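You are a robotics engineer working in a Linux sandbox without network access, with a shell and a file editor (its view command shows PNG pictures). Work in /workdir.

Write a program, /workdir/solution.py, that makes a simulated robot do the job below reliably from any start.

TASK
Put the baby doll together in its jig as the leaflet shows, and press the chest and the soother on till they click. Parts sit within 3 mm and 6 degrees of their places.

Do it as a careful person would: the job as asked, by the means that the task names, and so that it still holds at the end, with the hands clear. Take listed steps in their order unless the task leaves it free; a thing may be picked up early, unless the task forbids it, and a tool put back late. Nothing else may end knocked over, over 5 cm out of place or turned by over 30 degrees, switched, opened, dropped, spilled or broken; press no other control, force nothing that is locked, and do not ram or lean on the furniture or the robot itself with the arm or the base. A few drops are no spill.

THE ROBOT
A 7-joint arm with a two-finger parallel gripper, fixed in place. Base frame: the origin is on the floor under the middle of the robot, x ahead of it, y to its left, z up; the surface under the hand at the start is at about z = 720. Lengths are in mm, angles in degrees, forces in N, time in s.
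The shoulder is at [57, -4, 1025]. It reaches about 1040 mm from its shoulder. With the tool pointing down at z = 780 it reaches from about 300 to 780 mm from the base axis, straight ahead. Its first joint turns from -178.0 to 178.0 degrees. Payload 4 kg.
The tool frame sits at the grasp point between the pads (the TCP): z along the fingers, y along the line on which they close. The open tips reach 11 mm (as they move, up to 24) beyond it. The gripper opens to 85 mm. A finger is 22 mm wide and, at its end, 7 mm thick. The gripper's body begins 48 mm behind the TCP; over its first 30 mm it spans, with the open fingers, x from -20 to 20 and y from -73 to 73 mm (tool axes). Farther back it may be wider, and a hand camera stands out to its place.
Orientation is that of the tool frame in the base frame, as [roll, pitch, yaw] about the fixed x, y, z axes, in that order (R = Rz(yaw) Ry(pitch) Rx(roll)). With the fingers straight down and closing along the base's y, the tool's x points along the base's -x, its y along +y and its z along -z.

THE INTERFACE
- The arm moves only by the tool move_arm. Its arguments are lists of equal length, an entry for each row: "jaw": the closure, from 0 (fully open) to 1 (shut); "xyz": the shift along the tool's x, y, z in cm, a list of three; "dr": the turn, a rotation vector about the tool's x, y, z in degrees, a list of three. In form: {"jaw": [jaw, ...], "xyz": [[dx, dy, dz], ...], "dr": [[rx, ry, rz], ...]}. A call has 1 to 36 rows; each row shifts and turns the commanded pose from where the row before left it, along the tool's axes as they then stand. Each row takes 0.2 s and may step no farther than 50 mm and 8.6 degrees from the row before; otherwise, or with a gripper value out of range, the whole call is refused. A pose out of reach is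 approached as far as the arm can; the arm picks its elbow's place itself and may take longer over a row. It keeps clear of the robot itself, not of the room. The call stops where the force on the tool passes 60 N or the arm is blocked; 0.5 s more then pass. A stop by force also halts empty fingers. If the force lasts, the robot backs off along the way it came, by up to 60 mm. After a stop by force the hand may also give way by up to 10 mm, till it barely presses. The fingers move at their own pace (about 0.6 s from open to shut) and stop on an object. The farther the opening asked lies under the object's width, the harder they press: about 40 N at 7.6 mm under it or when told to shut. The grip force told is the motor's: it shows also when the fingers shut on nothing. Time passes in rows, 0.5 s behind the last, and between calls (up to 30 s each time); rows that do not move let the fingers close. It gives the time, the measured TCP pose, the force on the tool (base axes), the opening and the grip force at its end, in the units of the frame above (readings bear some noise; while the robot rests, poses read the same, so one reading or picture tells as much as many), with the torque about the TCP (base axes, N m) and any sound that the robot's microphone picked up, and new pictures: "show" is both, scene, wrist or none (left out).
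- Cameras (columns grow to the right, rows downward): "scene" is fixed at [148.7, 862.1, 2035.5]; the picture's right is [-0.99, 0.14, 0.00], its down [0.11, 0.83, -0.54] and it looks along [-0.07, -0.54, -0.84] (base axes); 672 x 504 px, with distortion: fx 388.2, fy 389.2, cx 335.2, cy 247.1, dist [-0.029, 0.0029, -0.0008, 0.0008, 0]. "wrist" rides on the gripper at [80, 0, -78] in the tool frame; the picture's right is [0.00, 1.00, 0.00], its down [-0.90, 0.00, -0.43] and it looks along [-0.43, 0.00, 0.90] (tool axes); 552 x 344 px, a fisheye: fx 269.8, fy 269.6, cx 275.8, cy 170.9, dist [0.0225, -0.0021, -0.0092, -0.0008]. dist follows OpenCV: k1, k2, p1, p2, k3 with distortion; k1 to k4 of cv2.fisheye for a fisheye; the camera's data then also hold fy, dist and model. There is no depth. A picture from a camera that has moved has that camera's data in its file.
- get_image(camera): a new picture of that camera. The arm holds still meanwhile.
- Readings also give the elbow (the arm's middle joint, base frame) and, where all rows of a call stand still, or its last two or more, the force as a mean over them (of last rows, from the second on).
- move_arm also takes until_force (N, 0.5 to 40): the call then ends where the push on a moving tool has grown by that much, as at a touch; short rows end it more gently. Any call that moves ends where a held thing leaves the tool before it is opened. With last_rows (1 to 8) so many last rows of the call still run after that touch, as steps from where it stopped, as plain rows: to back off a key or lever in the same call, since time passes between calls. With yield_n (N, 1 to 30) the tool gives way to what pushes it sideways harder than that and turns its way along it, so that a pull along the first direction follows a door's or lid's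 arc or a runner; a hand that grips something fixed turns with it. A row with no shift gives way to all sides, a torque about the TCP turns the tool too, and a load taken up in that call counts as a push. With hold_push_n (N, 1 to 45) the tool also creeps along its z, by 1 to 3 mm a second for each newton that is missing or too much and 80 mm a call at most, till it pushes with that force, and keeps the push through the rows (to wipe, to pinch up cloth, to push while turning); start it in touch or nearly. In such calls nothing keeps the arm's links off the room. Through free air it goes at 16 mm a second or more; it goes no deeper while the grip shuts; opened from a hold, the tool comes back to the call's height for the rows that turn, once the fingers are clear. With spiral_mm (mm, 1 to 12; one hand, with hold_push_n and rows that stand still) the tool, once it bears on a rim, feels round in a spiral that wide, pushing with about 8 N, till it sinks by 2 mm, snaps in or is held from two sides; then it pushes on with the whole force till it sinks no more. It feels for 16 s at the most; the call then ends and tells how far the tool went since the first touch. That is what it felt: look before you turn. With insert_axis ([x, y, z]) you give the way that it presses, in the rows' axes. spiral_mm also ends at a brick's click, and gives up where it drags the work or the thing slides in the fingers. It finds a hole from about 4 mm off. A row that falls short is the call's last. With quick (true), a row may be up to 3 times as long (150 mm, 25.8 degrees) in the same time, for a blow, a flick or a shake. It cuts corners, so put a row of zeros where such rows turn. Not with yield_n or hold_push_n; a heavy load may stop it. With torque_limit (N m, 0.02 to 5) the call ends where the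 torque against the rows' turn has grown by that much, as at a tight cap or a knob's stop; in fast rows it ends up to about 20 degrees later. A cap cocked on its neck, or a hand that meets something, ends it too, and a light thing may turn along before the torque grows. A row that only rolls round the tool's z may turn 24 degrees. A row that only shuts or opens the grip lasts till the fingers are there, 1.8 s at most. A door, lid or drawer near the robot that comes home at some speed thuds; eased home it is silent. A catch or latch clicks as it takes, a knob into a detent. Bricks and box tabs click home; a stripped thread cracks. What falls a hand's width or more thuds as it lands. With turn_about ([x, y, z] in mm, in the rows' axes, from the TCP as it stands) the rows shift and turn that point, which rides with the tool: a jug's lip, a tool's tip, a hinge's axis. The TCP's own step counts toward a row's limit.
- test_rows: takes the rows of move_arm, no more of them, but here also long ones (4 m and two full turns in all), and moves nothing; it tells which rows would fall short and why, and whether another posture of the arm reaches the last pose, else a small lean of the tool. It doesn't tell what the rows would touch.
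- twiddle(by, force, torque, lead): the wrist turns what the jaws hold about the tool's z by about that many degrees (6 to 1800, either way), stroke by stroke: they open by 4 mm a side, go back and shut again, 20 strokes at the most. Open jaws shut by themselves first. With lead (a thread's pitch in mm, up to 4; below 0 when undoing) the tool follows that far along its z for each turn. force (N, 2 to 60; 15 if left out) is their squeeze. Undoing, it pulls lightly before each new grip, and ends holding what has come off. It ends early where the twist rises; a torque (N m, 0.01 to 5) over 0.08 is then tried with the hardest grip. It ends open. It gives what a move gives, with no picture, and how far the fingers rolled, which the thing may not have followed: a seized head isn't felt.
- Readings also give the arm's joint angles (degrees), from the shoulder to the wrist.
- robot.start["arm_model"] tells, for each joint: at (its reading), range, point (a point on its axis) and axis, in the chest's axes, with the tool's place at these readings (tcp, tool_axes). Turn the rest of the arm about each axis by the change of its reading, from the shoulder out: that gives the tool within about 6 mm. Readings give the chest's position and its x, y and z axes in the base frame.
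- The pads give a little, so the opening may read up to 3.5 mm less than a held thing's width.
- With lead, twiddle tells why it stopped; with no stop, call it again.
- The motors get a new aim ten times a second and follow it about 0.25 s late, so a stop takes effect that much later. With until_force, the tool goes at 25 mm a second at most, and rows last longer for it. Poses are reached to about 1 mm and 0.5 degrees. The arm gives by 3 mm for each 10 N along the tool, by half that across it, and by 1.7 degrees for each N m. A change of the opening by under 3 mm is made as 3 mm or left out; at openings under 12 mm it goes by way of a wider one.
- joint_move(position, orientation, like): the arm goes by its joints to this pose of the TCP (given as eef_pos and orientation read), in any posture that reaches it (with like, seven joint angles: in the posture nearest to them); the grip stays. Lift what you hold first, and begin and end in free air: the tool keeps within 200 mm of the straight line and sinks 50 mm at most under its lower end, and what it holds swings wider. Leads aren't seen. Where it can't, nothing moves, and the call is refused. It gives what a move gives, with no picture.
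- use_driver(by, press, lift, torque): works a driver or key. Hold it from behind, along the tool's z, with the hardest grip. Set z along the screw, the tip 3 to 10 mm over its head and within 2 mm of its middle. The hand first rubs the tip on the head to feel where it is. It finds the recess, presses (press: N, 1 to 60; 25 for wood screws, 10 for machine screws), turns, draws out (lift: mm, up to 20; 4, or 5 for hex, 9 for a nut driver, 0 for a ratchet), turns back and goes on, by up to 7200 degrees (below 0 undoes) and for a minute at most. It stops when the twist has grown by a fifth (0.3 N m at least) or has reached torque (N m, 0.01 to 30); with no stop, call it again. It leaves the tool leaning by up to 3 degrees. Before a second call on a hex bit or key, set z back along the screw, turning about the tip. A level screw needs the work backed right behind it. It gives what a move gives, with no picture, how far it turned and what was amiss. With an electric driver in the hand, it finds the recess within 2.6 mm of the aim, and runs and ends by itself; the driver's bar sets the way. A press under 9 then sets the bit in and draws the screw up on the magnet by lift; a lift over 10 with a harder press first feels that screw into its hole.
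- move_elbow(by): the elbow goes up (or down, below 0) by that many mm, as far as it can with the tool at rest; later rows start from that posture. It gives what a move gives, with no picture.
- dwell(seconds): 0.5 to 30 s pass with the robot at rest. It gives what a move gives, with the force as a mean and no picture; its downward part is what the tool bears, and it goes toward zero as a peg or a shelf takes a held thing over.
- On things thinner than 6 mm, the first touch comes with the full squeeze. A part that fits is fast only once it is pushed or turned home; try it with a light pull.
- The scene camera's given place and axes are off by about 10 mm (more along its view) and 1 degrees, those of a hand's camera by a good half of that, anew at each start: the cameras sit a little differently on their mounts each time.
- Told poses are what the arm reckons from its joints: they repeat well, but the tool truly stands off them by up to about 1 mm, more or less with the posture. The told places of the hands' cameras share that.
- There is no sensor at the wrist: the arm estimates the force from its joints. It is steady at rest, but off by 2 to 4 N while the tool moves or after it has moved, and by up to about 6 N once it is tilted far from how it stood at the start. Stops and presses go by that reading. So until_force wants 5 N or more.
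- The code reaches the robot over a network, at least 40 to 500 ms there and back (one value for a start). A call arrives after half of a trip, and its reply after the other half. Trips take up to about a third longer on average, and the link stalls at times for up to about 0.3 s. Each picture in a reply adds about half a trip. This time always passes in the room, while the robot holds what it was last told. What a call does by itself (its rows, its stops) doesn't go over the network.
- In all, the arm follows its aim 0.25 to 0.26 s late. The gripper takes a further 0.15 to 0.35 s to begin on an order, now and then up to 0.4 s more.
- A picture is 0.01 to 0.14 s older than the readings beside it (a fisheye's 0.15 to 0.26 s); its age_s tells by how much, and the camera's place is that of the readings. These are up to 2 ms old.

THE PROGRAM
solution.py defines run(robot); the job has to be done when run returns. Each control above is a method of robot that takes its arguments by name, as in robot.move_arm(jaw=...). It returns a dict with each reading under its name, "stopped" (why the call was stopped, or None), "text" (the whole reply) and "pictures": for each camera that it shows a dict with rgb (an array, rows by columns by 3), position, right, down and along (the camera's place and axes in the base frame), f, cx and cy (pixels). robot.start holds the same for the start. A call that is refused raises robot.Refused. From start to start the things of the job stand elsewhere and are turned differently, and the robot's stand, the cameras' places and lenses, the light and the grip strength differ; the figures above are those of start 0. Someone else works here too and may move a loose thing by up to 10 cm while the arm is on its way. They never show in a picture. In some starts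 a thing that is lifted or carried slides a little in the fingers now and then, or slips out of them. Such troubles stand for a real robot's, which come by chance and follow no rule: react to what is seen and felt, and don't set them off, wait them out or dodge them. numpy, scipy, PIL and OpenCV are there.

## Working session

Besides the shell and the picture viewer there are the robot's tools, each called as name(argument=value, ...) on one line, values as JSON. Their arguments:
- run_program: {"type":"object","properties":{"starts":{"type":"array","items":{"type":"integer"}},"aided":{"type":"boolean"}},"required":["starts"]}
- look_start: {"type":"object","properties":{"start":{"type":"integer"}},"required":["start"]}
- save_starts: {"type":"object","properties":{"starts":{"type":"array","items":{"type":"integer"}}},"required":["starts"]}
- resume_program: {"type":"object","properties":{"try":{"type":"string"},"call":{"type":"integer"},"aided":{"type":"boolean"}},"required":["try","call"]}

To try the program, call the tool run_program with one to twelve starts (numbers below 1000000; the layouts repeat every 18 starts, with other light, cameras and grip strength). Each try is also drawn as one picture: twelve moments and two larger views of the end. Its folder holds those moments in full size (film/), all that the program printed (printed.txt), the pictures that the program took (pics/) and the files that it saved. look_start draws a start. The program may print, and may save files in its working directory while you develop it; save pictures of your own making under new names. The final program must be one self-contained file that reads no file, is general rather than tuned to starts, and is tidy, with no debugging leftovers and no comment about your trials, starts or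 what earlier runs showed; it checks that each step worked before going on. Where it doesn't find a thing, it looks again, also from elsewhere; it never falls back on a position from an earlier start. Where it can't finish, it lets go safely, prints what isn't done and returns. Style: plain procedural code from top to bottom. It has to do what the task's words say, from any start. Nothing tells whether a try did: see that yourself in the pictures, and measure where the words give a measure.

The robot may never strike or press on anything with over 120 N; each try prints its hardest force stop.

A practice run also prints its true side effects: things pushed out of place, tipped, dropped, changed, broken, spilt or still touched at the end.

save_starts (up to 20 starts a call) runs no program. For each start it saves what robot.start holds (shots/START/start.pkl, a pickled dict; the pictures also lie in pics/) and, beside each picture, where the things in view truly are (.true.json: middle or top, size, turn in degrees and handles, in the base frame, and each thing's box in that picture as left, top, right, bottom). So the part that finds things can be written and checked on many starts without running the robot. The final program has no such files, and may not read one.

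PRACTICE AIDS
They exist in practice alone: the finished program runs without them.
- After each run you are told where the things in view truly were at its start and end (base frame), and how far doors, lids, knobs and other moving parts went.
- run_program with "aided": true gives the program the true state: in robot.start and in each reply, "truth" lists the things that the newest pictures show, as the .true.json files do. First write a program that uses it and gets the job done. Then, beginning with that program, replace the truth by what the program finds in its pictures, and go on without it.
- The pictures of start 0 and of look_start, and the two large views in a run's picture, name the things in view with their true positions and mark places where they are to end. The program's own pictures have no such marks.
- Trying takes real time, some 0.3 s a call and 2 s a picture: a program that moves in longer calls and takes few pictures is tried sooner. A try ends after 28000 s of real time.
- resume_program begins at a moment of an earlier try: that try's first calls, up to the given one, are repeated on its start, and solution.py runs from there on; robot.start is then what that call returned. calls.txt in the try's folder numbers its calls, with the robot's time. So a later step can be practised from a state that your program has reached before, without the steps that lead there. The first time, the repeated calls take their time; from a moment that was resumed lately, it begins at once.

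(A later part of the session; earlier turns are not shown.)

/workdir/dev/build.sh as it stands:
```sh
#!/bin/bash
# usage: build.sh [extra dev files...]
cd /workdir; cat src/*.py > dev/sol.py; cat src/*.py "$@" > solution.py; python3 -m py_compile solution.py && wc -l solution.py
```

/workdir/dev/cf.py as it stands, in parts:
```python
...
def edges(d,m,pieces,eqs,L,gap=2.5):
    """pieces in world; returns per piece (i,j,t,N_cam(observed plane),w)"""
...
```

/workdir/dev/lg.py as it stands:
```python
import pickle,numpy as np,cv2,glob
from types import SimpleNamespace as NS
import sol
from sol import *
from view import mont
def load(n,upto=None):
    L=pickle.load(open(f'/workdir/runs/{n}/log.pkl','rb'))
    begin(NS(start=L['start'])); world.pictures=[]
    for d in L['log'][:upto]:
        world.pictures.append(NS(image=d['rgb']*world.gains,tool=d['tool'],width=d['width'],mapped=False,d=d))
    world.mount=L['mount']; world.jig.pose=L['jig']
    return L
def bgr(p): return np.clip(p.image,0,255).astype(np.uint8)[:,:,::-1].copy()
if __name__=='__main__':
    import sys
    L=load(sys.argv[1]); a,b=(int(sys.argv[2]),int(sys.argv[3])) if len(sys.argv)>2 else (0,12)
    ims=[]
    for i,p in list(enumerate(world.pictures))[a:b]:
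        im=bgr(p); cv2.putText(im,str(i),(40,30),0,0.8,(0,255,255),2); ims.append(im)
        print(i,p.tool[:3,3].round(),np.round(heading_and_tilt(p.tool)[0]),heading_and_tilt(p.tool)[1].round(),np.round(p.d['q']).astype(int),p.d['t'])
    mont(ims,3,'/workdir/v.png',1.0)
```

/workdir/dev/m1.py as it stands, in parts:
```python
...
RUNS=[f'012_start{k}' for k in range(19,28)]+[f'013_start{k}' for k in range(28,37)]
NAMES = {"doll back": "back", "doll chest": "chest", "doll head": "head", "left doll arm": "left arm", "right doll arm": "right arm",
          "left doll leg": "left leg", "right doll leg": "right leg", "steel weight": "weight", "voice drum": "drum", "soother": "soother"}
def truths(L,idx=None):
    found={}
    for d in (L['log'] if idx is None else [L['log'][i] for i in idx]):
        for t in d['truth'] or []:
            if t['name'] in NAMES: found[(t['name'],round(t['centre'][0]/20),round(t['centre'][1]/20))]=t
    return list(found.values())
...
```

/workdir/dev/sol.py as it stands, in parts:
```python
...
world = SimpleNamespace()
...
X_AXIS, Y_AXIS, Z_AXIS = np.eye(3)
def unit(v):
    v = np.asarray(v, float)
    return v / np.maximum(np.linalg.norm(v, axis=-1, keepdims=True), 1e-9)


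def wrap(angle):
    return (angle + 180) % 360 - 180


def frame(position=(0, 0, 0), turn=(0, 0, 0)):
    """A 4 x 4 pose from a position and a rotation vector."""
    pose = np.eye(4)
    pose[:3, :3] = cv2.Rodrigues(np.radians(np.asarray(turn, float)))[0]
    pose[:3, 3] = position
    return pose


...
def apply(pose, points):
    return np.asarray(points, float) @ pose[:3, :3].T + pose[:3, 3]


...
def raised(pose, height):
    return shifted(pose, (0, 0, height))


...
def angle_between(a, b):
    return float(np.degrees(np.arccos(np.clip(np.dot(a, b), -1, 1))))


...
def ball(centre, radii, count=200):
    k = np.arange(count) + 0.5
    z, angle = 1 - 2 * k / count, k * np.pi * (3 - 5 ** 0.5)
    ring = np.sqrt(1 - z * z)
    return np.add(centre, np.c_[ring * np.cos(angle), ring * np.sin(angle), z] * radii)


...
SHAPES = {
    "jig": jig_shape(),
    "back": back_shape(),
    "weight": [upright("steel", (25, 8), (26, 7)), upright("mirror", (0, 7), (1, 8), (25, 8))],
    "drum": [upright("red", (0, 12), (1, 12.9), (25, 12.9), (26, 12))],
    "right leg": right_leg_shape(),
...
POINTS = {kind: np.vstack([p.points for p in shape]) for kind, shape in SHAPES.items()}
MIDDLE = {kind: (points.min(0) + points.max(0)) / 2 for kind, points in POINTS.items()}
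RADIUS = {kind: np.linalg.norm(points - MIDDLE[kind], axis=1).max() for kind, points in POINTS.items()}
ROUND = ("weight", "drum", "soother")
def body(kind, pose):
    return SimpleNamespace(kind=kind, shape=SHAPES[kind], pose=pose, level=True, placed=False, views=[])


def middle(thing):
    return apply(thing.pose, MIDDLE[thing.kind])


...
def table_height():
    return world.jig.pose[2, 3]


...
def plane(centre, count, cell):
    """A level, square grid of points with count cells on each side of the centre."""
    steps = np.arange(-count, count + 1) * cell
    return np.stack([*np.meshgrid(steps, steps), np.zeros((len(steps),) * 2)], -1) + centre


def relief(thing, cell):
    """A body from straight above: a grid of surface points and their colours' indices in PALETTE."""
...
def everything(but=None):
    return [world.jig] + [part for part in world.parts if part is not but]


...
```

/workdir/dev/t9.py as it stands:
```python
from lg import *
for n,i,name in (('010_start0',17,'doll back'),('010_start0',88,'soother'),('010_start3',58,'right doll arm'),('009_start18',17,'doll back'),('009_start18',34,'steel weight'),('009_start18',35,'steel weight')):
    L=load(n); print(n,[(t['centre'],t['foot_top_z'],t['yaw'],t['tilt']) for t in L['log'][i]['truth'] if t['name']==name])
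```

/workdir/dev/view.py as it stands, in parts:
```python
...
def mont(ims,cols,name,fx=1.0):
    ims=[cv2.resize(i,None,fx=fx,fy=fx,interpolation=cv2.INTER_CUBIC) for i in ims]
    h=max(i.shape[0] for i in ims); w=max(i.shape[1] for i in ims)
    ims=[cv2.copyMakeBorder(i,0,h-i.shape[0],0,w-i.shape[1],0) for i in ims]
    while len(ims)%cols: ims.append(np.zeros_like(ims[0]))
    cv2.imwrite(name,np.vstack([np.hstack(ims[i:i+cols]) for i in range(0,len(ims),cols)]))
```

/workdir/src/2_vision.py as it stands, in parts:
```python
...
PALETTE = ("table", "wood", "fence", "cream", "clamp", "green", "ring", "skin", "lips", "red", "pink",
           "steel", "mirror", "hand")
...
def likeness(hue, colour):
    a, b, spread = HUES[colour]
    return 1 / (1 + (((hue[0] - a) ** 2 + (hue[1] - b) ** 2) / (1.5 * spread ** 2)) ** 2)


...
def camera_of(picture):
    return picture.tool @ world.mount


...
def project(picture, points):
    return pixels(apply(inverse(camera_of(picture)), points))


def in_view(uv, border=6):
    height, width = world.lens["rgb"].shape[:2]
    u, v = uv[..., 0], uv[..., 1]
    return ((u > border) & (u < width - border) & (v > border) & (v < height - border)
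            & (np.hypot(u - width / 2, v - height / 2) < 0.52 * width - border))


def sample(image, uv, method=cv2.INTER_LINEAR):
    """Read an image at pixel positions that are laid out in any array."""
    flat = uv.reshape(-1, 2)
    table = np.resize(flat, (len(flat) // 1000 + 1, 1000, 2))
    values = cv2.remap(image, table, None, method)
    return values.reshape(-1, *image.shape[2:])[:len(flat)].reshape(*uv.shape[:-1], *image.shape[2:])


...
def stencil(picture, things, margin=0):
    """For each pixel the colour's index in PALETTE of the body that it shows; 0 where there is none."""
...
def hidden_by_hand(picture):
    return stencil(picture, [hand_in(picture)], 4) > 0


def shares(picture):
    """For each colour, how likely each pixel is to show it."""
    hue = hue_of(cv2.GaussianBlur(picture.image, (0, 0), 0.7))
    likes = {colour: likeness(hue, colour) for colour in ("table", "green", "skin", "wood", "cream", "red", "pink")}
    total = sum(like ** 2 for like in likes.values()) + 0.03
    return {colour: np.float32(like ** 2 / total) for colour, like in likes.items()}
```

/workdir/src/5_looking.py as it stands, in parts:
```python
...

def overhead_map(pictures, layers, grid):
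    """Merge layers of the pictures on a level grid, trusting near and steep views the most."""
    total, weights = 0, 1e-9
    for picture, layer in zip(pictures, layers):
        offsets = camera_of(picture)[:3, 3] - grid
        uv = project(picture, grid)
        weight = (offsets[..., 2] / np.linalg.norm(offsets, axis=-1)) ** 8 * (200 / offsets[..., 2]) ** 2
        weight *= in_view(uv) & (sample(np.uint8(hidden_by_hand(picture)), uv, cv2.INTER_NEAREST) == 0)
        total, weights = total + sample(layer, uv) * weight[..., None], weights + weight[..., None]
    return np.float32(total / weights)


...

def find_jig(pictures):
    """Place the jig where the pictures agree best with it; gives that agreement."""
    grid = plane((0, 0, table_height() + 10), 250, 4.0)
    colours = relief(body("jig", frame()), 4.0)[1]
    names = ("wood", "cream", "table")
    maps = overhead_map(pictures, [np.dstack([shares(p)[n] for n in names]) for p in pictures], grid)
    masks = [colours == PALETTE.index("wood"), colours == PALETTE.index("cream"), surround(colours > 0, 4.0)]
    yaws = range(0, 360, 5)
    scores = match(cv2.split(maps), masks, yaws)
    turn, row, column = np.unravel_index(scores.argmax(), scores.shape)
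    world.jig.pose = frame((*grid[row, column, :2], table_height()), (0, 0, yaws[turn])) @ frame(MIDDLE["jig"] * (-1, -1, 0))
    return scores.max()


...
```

View /workdir/v.png

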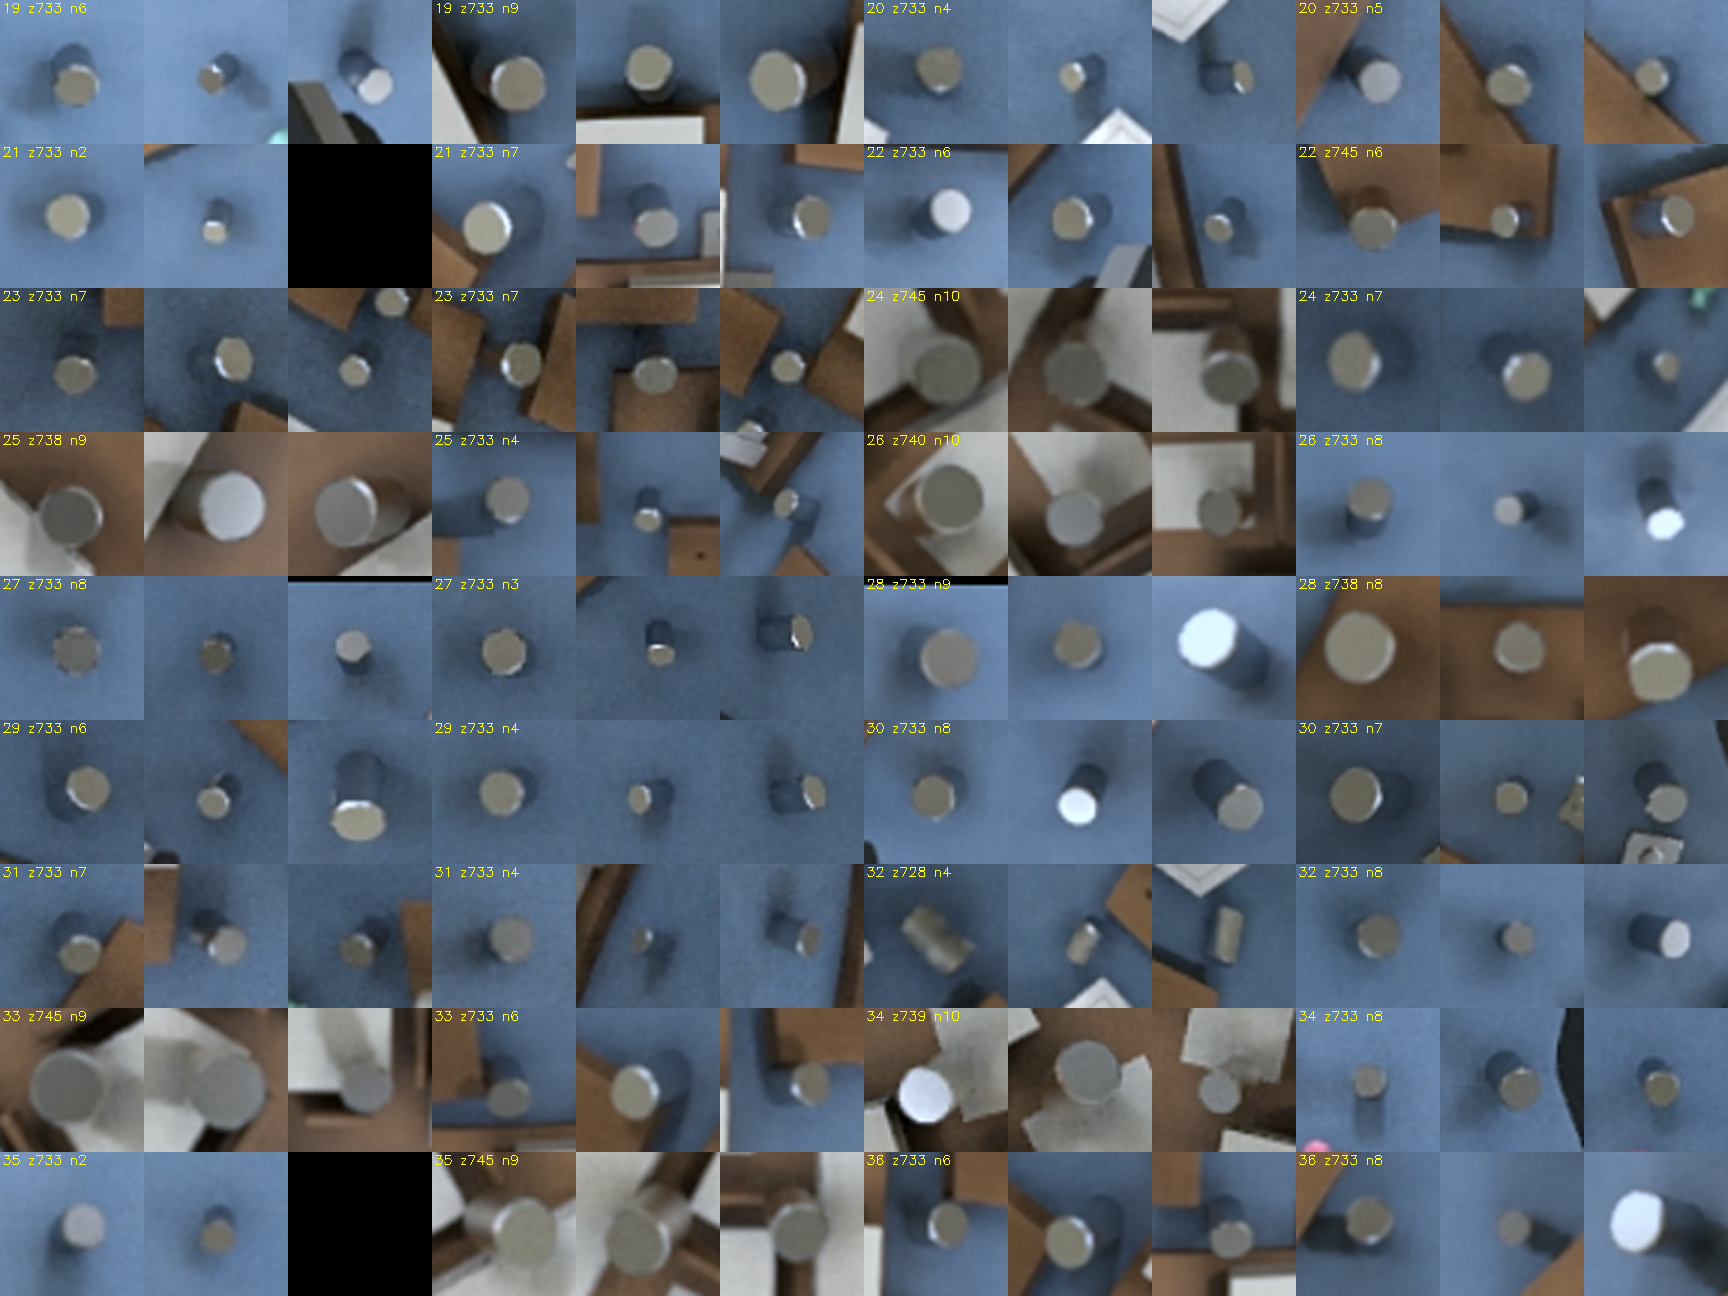

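```bash
cd /workdir/dev && cat > r1.py <<'EOF'
from sol import *
import time
def centre_of_mass(kind):
    vol=[ConvexHull(p.points).volume for p in SHAPES[kind]]
    return np.average([p.points.mean(0) for p in SHAPES[kind]],0,vol)
def toppled(kind,downs):
    P=POINTS[kind]-centre_of_mass(kind); P=P[ConvexHull(P).vertices]
    for step in np.r_[np.full(70,0.03),np.linspace(0.03,0.001,30)]:
        c=P[(downs@P.T).argmax(1)]
        t=c-downs*(c*downs).sum(1,keepdims=True)
        downs=unit(downs-step*t/(np.linalg.norm(t,axis=1,keepdims=True)+0.5))
    return downs,(downs@P.T).max(1)
for kind in SHAPES:
    if kind in('jig','left leg','left arm'): continue
    t=time.time(); d0=ball((0,0,0),1,600); d,h=toppled(kind,d0)
    if kind in ROUND: d=np.c_[np.hypot(d[:,0],d[:,1]),0*h,d[:,2]]
    cl=[]
    for x,hh,s in zip(d,h,d0):
        for c in cl:
            if angle_between(c[0],x)<12: c[2]+=1; break
        else: cl.append([x,hh,1])
    print(kind,centre_of_mass(kind).round(1),round(time.time()-t,2))
    for c in sorted(cl,key=lambda c:-c[2])[:14]: print('   ',c[0].round(2),'tilt',round(angle_between(c[0],-Z_AXIS)),'h',round(c[1],1),'share',round(c[2]/600,2))
EOF
python3 r1.py; python3 - <<'EOF'
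import pickle
L=pickle.load(open('/workdir/runs/012_start19/log.pkl','rb'))
for t in L['log'][1]['truth']: print({k:v for k,v in t.items() if k!='box'})
EOF
```

```text
back [-0.3  0.   6.9] 0.04
    [ 0. -0. -1.] tilt 0 h 6.4 share 0.42
    [-0.  0.  1.] tilt 180 h 17.1 share 0.32
    [-0.  1. -0.] tilt 90 h 28.8 share 0.07
    [ 0. -1. -0.] tilt 90 h 28.8 share 0.07
    [-1.  0. -0.] tilt 90 h 37.5 share 0.04
    [ 1.  0. -0.] tilt 90 h 38.1 share 0.03
    [-0.    0.4  -0.92] tilt 24 h 15.8 share 0.01
    [-0.   -0.5  -0.86] tilt 30 h 18.4 share 0.01
    [ 0.   -0.86 -0.51] tilt 60 h 26.4 share 0.01
    [-0.    0.73 -0.68] tilt 47 h 23.8 share 0.01
    [ 0.   -0.53  0.85] tilt 148 h 27.5 share 0.0
    [0.   0.33 0.94] tilt 161 h 24.2 share 0.0
    [-0.56 -0.   -0.83] tilt 34 h 24.7 share 0.0
    [-0.    0.73  0.69] tilt 133 h 29.7 share 0.0
weight [ 0.  -0.   9.2] 0.02
    [1. 0. 0.] tilt 90 h 8.0 share 0.86
    [ 0.  0. -1.] tilt 0 h 9.2 share 0.1
    [0. 0. 1.] tilt 180 h 16.8 share 0.04
drum [ 0. -0. 13.] 0.02
    [ 1.  0. -0.] tilt 90 h 12.8 share 0.74
    [0. 0. 1.] tilt 180 h 13.0 share 0.13
    [ 0.  0. -1.] tilt 0 h 13.0 share 0.13
right leg [45.5 -7.  11.2] 0.05
    [ 0.01 -0.08 -1.  ] tilt 4 h 11.8 share 0.21
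    [-0.17 -0.61  0.77] tilt 141 h 12.7 share 0.2
    [0.21 0.96 0.2 ] tilt 101 h 13.9 share 0.11
    [ 0.09  0.49 -0.87] tilt 30 h 12.7 share 0.06
    [ 0.17  0.83 -0.53] tilt 58 h 13.3 share 0.05
    [-0.31 -0.95 -0.05] tilt 87 h 14.7 share 0.04
    [ 0.22  0.97 -0.1 ] tilt 84 h 13.3 share 0.04
    [-0.12 -0.11  0.99] tilt 171 h 15.3 share 0.04
    [ 0.04  0.23 -0.97] tilt 13 h 12.0 share 0.03
    [0.01 0.55 0.84] tilt 147 h 16.2 share 0.03
    [0.14 0.88 0.44] tilt 116 h 14.9 share 0.03
    [-0.06  0.25  0.97] tilt 165 h 16.2 share 0.03
    [-0.15 -0.36  0.92] tilt 157 h 14.2 share 0.03
    [0.08 0.73 0.67] tilt 132 h 15.8 share 0.03
right arm [ -8.8 -32.7   8. ] 0.04
    [-0.02  0.02 -1.  ] tilt 2 h 8.2 share 0.38
    [-0.09 -0.04  1.  ] tilt 175 h 8.9 share 0.37
    [-0.37  0.33 -0.87] tilt 30 h 12.6 share 0.03
    [-0.73  0.58 -0.35] tilt 69 h 17.5 share 0.03
    [-0.62  0.51 -0.6 ] tilt 53 h 16.0 share 0.03
    [ 0.07 -0.49 -0.87] tilt 30 h 12.2 share 0.02
    [-0.   -0.33  0.95] tilt 161 h 10.3 share 0.02
    [-0.25  0.17  0.95] tilt 162 h 10.6 share 0.01
    [ 0.09 -0.89  0.46] tilt 117 h 15.1 share 0.01
    [ 0.1  -0.98  0.18] tilt 100 h 15.8 share 0.01
    [ 0.11 -0.79 -0.6 ] tilt 53 h 14.7 share 0.01
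    [-0.73  0.61  0.31] tilt 108 h 18.8 share 0.01
    [ 0.04 -0.54  0.84] tilt 147 h 12.2 share 0.01
    [-0.77  0.63  0.09] tilt 95 h 19.0 share 0.01
head [-41.5   0.   28.7] 0.07
    [ 0.   -0.84  0.54] tilt 123 h 26.0 share 0.23
    [-0.02  0.81  0.59] tilt 126 h 26.0 share 0.23
    [ 0.43  0.76 -0.49] tilt 61 h 27.3 share 0.1
    [0.51 0.83 0.21] tilt 102 h 27.7 share 0.07
    [ 0.43 -0.76 -0.49] tilt 61 h 27.3 share 0.07
    [ 0.51 -0.83  0.21] tilt 102 h 27.7 share 0.06
    [ 0.19 -0.83 -0.53] tilt 58 h 27.6 share 0.04
    [ 0.  0. -1.] tilt 0 h 28.7 share 0.04
    [-0.14  0.92 -0.37] tilt 68 h 27.8 share 0.03
    [-0.14 -0.92 -0.37] tilt 68 h 27.8 share 0.03
    [ 0.66 -0.41  0.63] tilt 129 h 31.1 share 0.02
    [ 0.41 -0.02 -0.91] tilt 24 h 29.4 share 0.01
    [-0.21  0.11  0.97] tilt 166 h 27.7 share 0.01
    [-0.28 -0.96 -0.05] tilt 87 h 27.5 share 0.01
chest [-0.1 -0.  11.1] 0.04
    [-0.  0.  1.] tilt 180 h 5.4 share 0.45
    [ 0.  0. -1.] tilt 0 h 11.1 share 0.33
    [-0.   -0.99  0.12] tilt 97 h 28.6 share 0.05
    [0.   1.   0.01] tilt 90 h 28.7 share 0.04
    [0.99 0.   0.15] tilt 99 h 37.4 share 0.02
    [-1.   -0.    0.02] tilt 91 h 37.7 share 0.02
    [ 0.   -0.23  0.97] tilt 167 h 9.6 share 0.01
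    [0.   0.3  0.95] tilt 163 h 11.4 share 0.01
    [ 0.   -0.52  0.86] tilt 149 h 16.7 share 0.01
    [0.   0.57 0.82] tilt 145 h 17.9 share 0.01
    [ 0.   -0.84  0.54] tilt 123 h 24.9 share 0.01
    [0.   0.95 0.33] tilt 109 h 27.3 share 0.01
    [0.   0.77 0.63] tilt 129 h 23.3 share 0.01
    [ 0.   -0.86 -0.51] tilt 59 h 30.3 share 0.01
soother [ 0.  -0.  10.3] 0.02
    [0.99 0.   0.14] tilt 98 h 6.4 share 0.68
    [ 0.72  0.   -0.7 ] tilt 46 h 8.5 share 0.19
    [0. 0. 1.] tilt 180 h 5.7 share 0.12
    [ 0.  0. -1.] tilt 0 h 10.1 share 0.01
{'name': 'doll back', 'centre': [586.0, 179.0, 732.0], 'size': [76.0, 58.0, 24.0], 'yaw': -108.0, 'tilt': 0, 'foot_top_z': [720.0, 744.0]}
{'name': 'right doll leg', 'centre': [494.0, -154.0, 736.0], 'size': [88.0, 35.0, 31.0], 'yaw': 61.0, 'tilt': 0, 'foot_top_z': [720.0, 751.0]}
{'name': 'right doll arm', 'centre': [764.0, 151.0, 729.0], 'size': [50.0, 52.0, 18.0], 'yaw': -171.0, 'tilt': 0, 'foot_top_z': [720.0, 738.0]}
{'name': 'left doll leg', 'centre': [607.0, -259.0, 736.0], 'size': [88.0, 35.0, 31.0], 'yaw': -105.0, 'tilt': 0, 'foot_top_z': [720.0, 751.0]}
{'name': 'left doll arm', 'centre': [686.0, 180.0, 729.0], 'size': [50.0, 52.0, 18.0], 'yaw': 98.0, 'tilt': 0, 'foot_top_z': [720.0, 738.0]}
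{'name': 'doll head', 'centre': [559.0, 40.0, 750.0], 'size': [74.0, 59.0, 59.0], 'yaw': 11.0, 'tilt': 0, 'foot_top_z': [720.0, 779.0]}
{'name': 'steel weight', 'centre': [753.0, -30.0, 733.0], 'size': [16.0, 16.0, 26.0], 'yaw': 37.0, 'tilt': 0, 'foot_top_z': [720.0, 746.0]}
{'name': 'steel weight', 'centre': [550.0, -227.0, 733.0], 'size': [16.0, 16.0, 26.0], 'yaw': -158.0, 'tilt': 0, 'foot_top_z': [720.0, 746.0]}
{'name': 'voice drum', 'centre': [715.0, -144.0, 738.0], 'size': [26.0, 26.0, 26.0], 'yaw': -58.0, 'tilt': 0, 'foot_top_z': [725.0, 751.0]}
{'name': 'doll chest', 'centre': [621.0, 305.0, 728.0], 'size': [76.0, 58.0, 16.0], 'yaw': 65.0, 'tilt': 0, 'foot_top_z': [720.0, 736.0]}
{'name': 'soother', 'centre': [686.0, -24.0, 734.0], 'size': [14.0, 14.0, 16.0], 'yaw': 151.0, 'tilt': 18, 'foot_top_z': [723.0, 744.0]}
{'name': 'leaflet', 'centre': [917.0, -47.0, 853.0], 'size': [420.0, 193.0, 265.0], 'yaw': -89.0, 'tilt': 0, 'foot_top_z': [720.0, 985.0]}
{'name': 'parts holder', 'centre': [738.0, -295.0, 726.0], 'size': [170.0, 50.0, 12.0], 'yaw': -90.0, 'tilt': 0, 'foot_top_z': [720.0, 732.0]}
```

```bash
cd /workdir && python3 - <<'EOF'
import re
s=open('src/5_looking.py').read()
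a=s.index('def overhead_map'); b=s.index('def find_jig')
s=s[:a]+'''def edge_lines(image, faint):
    """For each pixel the direction of the edge there, as the cosine and sine of twice its angle."""
    image = cv2.GaussianBlur(np.float32(image), (0, 0), 0.7)
    dx, dy = (np.atleast_3d(cv2.Sobel(image, -1, k, 1 - k, scale=0.125)) for k in (1, 0))
    lines = np.dstack([(dx * dx - dy * dy).sum(-1), 2 * (dx * dy).sum(-1)])
    return lines / (np.linalg.norm(lines, axis=-1, keepdims=True) + faint)


def overhead_map(pictures, layers, grid):
    """Merge layers of the pictures and their edges on a level grid, trusting near, steep views the most."""
    total, weights = 0, 1e-4
    for picture, layer in zip(pictures, layers):
        offsets = camera_of(picture)[:3, 3] - grid
        uv = project(picture, grid)
        weight = (offsets[..., 2] / np.linalg.norm(offsets, axis=-1)) ** 8 * (200 / offsets[..., 2]) ** 2
        weight *= in_view(uv) & (sample(np.uint8(hidden_by_hand(picture)), uv, cv2.INTER_NEAREST) == 0)
        flat = np.dstack([sample(layer, uv), edge_lines(sample(picture.image, uv), 30)])
        total, weights = total + flat * weight[..., None], weights + weight[..., None]
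    return cv2.split(np.float32(total / weights))


def rotated(image, yaw):
    size = len(image)
    return cv2.warpAffine(np.float32(image), cv2.getRotationMatrix2D((size // 2,) * 2, -yaw, 1), (size, size))


def correlate(layer, mask):
    return cv2.filter2D(layer, -1, mask, borderType=cv2.BORDER_CONSTANT)


def match(maps, masks, yaw, edges=None):
    """For each place, how well masks of a body's colours, and the first one's edge, agree with the maps."""
    terms = [correlate(layer, rotated(mask, yaw) / mask.sum()) for layer, mask in zip(maps, masks)]
    if edges is not None:
        lines = edge_lines(rotated(masks[0], yaw), 0.1)
        lines /= np.linalg.norm(lines, axis=-1).sum()
        terms += [correlate(edges[0], lines[..., 0]) + correlate(edges[1], lines[..., 1])] * 2
    return np.prod(np.maximum(terms, 0.02), axis=0) ** (1 / len(terms))


def surround(inside, cell):
    distance = cv2.distanceTransform(np.uint8(~inside), cv2.DIST_L2, 3) * cell
    return (distance > 3.5) & (distance < 11)


'''+s[b:]
s=s.replace("scores = match(cv2.split(maps), masks, yaws)","scores = np.array([match(maps, masks, yaw) for yaw in yaws])")
open('src/5_looking.py','w').write(s)
EOF
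cat > src/6_finding.py <<'EOF'


# ----------------------------------------------------------- finding parts

# Turns that lay a part on the other sides on which it can come to rest.
ROLLS = [(angle, 0, 0) for angle in range(30, 360, 30)]
OTHER_SIDES = {"back": [(180, 0, 0)], "chest": [(180, 0, 0)], "head": ROLLS,
               "right leg": ROLLS, "left leg": ROLLS, "right arm": [(180, 0, 0)], "left arm": [(180, 0, 0)],
               "weight": [(0, 90, 0)], "drum": [(0, 90, 0)], "soother": [(0, 45, 0), (0, 98, 0), (0, 180, 0)]}
SOUGHT = ("green", "skin", "cream", "red", "pink", "steel")
SEEN_AS = {"ring": "green", "mirror": "steel", "lips": "skin"}


def evidence(picture, known):
    """For each pixel, how well it suits each colour that is sought, and the ground round a part."""
    share, drawn = shares(picture), stencil(picture, known, 1)
    layers = [np.where(drawn == PALETTE.index(c), np.minimum(share[c], 0.25), share[c]) for c in SOUGHT]
    return np.dstack(layers + [np.maximum(share["table"] + share["wood"], drawn > 0)])


@lru_cache(maxsize=None)
def template(kind, side, cell):
    """A part on one of its sides from above: its pose, its top's height and masks for its colours."""
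    pose = frame(turn=side) @ frame(-MIDDLE[kind])
    pose = raised(pose, -apply(pose, POINTS[kind])[:, 2].min())
    grid, colours = relief(body(kind, pose), cell)
    names = np.array([SEEN_AS.get(name, name) for name in PALETTE])[colours]
    masks = {k: names == name for k, name in enumerate(SOUGHT) if np.sum(names == name) > 0.1 * np.sum(colours > 0)}
    masks[len(SOUGHT)] = surround(colours > 0, cell)
    return pose, np.median(grid[colours > 0, 2]), masks


def candidates(kind, sides, grid, map_at, grounds, count):
    """Poses at which a part's templates agree best with the maps."""
    cell, found = grid[0, 1, 0] - grid[0, 0, 0], []
    for side, ground in product(sides, grounds):
        pose, height, masks = template(kind, side, cell)
        level = 6 * round((ground + height) / 6)
        maps = map_at(level)
        yaws = [0] if kind in ROUND and side[1] % 180 == 0 else range(0, 360, 15 if kind in ROUND else 10)
        scores = np.array([match([maps[k] for k in masks], list(masks.values()), yaw,
                                 maps[-2:] if kind in ROUND else None) for yaw in yaws])
        for _ in range(count):
            turn, row, column = np.unravel_index(scores.argmax(), scores.shape)
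            place = frame(grid[row, column] + (0, 0, ground), (0, 0, yaws[turn]))
            found.append((scores.max(), side, place @ pose))
            near = np.linalg.norm(grid - grid[row, column], axis=-1) < RADIUS[kind]
            scores[np.ix_(abs(wrap(np.subtract(yaws, yaws[turn]))) < 60, near.any(1), near.any(0))] = 0
    return sorted(found, key=lambda candidate: -candidate[0])
EOF
python3 - <<'EOF'
s=open('/workdir/src/2_vision.py').read()
s=s.replace('''    return {colour: np.float32(like ** 2 / total) for colour, like in likes.items()}''','''    share = {colour: np.float32(like ** 2 / total) for colour, like in likes.items()}
    return {**share, "steel": np.float32(likeness(hue, "steel"))}''')
open('/workdir/src/2_vision.py','w').write(s)
EOF
dev/build.sh; cd dev; cat > d1.py <<'EOF'
from m1 import *
import time
def maps_for(pictures,centre,reach,cell):
    grid=plane(centre*(1,1,0)+(0,0,table_height()),int(reach/cell),cell)
    layers=[evidence(p,everything()) for p in pictures]
    return grid,lru_cache(None)(lambda h: overhead_map(pictures,layers,grid+(0,0,h)))
for n in RUNS[int(sys.argv[1])::2]:
    L=load(n); T=truths(L); out=[]; t0=time.time()
    for kinds,cell,grounds in (([k for k in SHAPES if k not in ROUND and k!='jig'],3.0,(0,)),(ROUND,1.5,(0,6,12))):
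        grid,m=maps_for(world.pictures[1:],middle(world.jig),480,cell)
        for kind in kinds:
            c=candidates(kind,[(0,0,0)],grid,m,grounds,5)
            def ok(pose): return any(NAMES[t['name']]==kind and np.linalg.norm((apply(pose,MIDDLE[kind])-t['centre'])[:2])<9 and (kind in ROUND or abs(wrap(np.degrees(np.arctan2(pose[1,0],pose[0,0]))-t['yaw']))<25) for t in T)
            good=[s for s,_,p in c if ok(p)]; bad=[s for s,_,p in c if not ok(p)]
            if kind=='weight':
                good=[max([s for s,_,p in c if np.linalg.norm((apply(p,MIDDLE[kind])-t['centre'])[:2])<9]+[0]) for t in T if NAMES[t['name']]==kind]; good=sorted(good)
            out.append(f"{kind[0]+kind.split()[-1][:2]} {good[0] if good else 0:.2f}/{bad[0]:.2f}")
        world.parts=[body(NAMES[t['name']],frame(t['centre'],(0,0,t['yaw']))@frame(-MIDDLE[NAMES[t['name']]])) for t in T if NAMES[t['name']] not in ROUND]
    print(n[-2:],' '.join(out),round(time.time()-t0),flush=True)
EOF
python3 d1.py 0 > /tmp/a.txt & python3 d1.py 1 > /tmp/b.txt; wait; sort /tmp/a.txt /tmp/b.txt
```

```text
1364 solution.py
19 bba 0.84/0.84 rle 0.67/0.61 lle 0.66/0.55 rar 0.80/0.61 lar 0.79/0.60 hhe 0.00/0.72 cch 0.61/0.48 wwe 0.80/0.84 ddr 0.91/0.26 sso 0.66/0.38 9
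20 bba 0.78/0.80 rle 0.77/0.66 lle 0.80/0.63 rar 0.79/0.67 lar 0.80/0.64 hhe 0.00/0.78 cch 0.80/0.54 wwe 0.80/0.79 ddr 0.83/0.31 sso 0.88/0.49 9
21 bba 0.86/0.86 rle 0.75/0.65 lle 0.73/0.67 rar 0.80/0.66 lar 0.80/0.63 hhe 0.00/0.67 cch 0.71/0.47 wwe 0.86/0.78 ddr 0.83/0.25 sso 0.73/0.38 9
22 bba 0.87/0.87 rle 0.75/0.66 lle 0.74/0.67 rar 0.80/0.65 lar 0.81/0.70 hhe 0.69/0.69 cch 0.76/0.54 wwe 0.75/0.75 ddr 0.86/0.33 sso 0.78/0.42 9
23 bba 0.87/0.87 rle 0.75/0.67 lle 0.75/0.61 rar 0.77/0.62 lar 0.82/0.64 hhe 0.67/0.67 cch 0.72/0.50 wwe 0.81/0.79 ddr 0.83/0.30 sso 0.79/0.51 9
24 bba 0.87/0.87 rle 0.80/0.68 lle 0.80/0.72 rar 0.83/0.65 lar 0.79/0.67 hhe 0.78/0.76 cch 0.80/0.55 wwe 0.72/0.84 ddr 0.87/0.30 sso 0.73/0.39 9
25 bba 0.82/0.82 rle 0.76/0.67 lle 0.75/0.68 rar 0.80/0.65 lar 0.79/0.69 hhe 0.77/0.77 cch 0.70/0.53 wwe 0.79/0.79 ddr 0.88/0.26 sso 0.69/0.34 9
26 bba 0.84/0.84 rle 0.76/0.65 lle 0.75/0.67 rar 0.80/0.69 lar 0.80/0.66 hhe 0.00/0.66 cch 0.83/0.54 wwe 0.70/0.80 ddr 0.90/0.29 sso 0.81/0.42 9
27 bba 0.85/0.85 rle 0.76/0.65 lle 0.73/0.67 rar 0.77/0.66 lar 0.76/0.67 hhe 0.72/0.71 cch 0.76/0.54 wwe 0.64/0.78 ddr 0.81/0.68 sso 0.72/0.37 9
28 bba 0.90/0.90 rle 0.76/0.64 lle 0.71/0.67 rar 0.76/0.65 lar 0.79/0.65 hhe 0.72/0.71 cch 0.80/0.55 wwe 0.81/0.82 ddr 0.91/0.29 sso 0.86/0.34 9
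29 bba 0.81/0.81 rle 0.78/0.67 lle 0.77/0.70 rar 0.82/0.66 lar 0.82/0.68 hhe 0.72/0.71 cch 0.79/0.54 wwe 0.86/0.76 ddr 0.64/0.43 sso 0.78/0.56 9
30 bba 0.88/0.88 rle 0.79/0.66 lle 0.74/0.72 rar 0.82/0.62 lar 0.78/0.67 hhe 0.67/0.66 cch 0.74/0.54 wwe 0.81/0.82 ddr 0.86/0.29 sso 0.83/0.61 9
31 bba 0.82/0.82 rle 0.74/0.67 lle 0.74/0.62 rar 0.79/0.65 lar 0.83/0.63 hhe 0.00/0.70 cch 0.78/0.54 wwe 0.73/0.78 ddr 0.89/0.26 sso 0.84/0.40 9
32 bba 0.83/0.83 rle 0.81/0.68 lle 0.76/0.67 rar 0.79/0.66 lar 0.81/0.68 hhe 0.68/0.67 cch 0.80/0.57 wwe 0.00/0.83 ddr 0.82/0.30 sso 0.90/0.44 9
33 bba 0.86/0.86 rle 0.82/0.66 lle 0.78/0.68 rar 0.81/0.68 lar 0.78/0.72 hhe 0.71/0.70 cch 0.72/0.53 wwe 0.67/0.82 ddr 0.85/0.31 sso 0.75/0.43 9
34 bba 0.88/0.88 rle 0.79/0.67 lle 0.80/0.65 rar 0.82/0.68 lar 0.81/0.72 hhe 0.68/0.68 cch 0.79/0.54 wwe 0.77/0.81 ddr 0.89/0.29 sso 0.72/0.34 9
35 bba 0.85/0.85 rle 0.80/0.67 lle 0.77/0.66 rar 0.79/0.67 lar 0.81/0.67 hhe 0.79/0.77 cch 0.84/0.55 wwe 0.64/0.85 ddr 0.83/0.39 sso 0.63/0.60 9
36 bba 0.83/0.83 rle 0.73/0.66 lle 0.72/0.64 rar 0.80/0.67 lar 0.79/0.65 hhe 0.73/0.72 cch 0.74/0.52 wwe 0.76/0.75 ddr 0.83/0.26 sso 0.81/0.52 9
```

```bash
cd /workdir/dev && cat > m3.py <<'EOF'
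from m1 import *
ims=[]
for n,kind in [(r,k) for r in ('010_start0','010_start3','009_start18') for k in ('head','drum')]:
    L=load(n); vs=[]
    for i,p in enumerate(world.pictures):
        for t in p.d['truth']:
            if NAMES.get(t['name'])==kind:
                c=np.array(t['centre']); off=camera_of(p)[:3,3]-c; uv=project(p,c)
                if in_view(uv,50) and not hidden_by_hand(p)[int(uv[1]),int(uv[0])]: vs.append((np.linalg.norm(off),i,p,uv))
    vs.sort(key=lambda v:v[0])
    for d,i,p,uv in vs[:8:2][:3] if kind=='head' else vs[:8:3][:3]:
        h=int(270*(48 if kind=='head' else 25)/d); u,v=int(uv[0]),int(uv[1]); im=cv2.copyMakeBorder(bgr(p),h,h,h,h,0)[v:v+2*h,u:u+2*h]
        im=cv2.resize(im,(300,300),interpolation=cv2.INTER_CUBIC); cv2.putText(im,f"{n[-2:]} p{i} d{d:.0f}",(2,12),0,0.45,(0,255,255),1); ims.append(im)
mont(ims,6,'/workdir/v.png')
EOF
python3 m3.py
```

```text
(no output)
```

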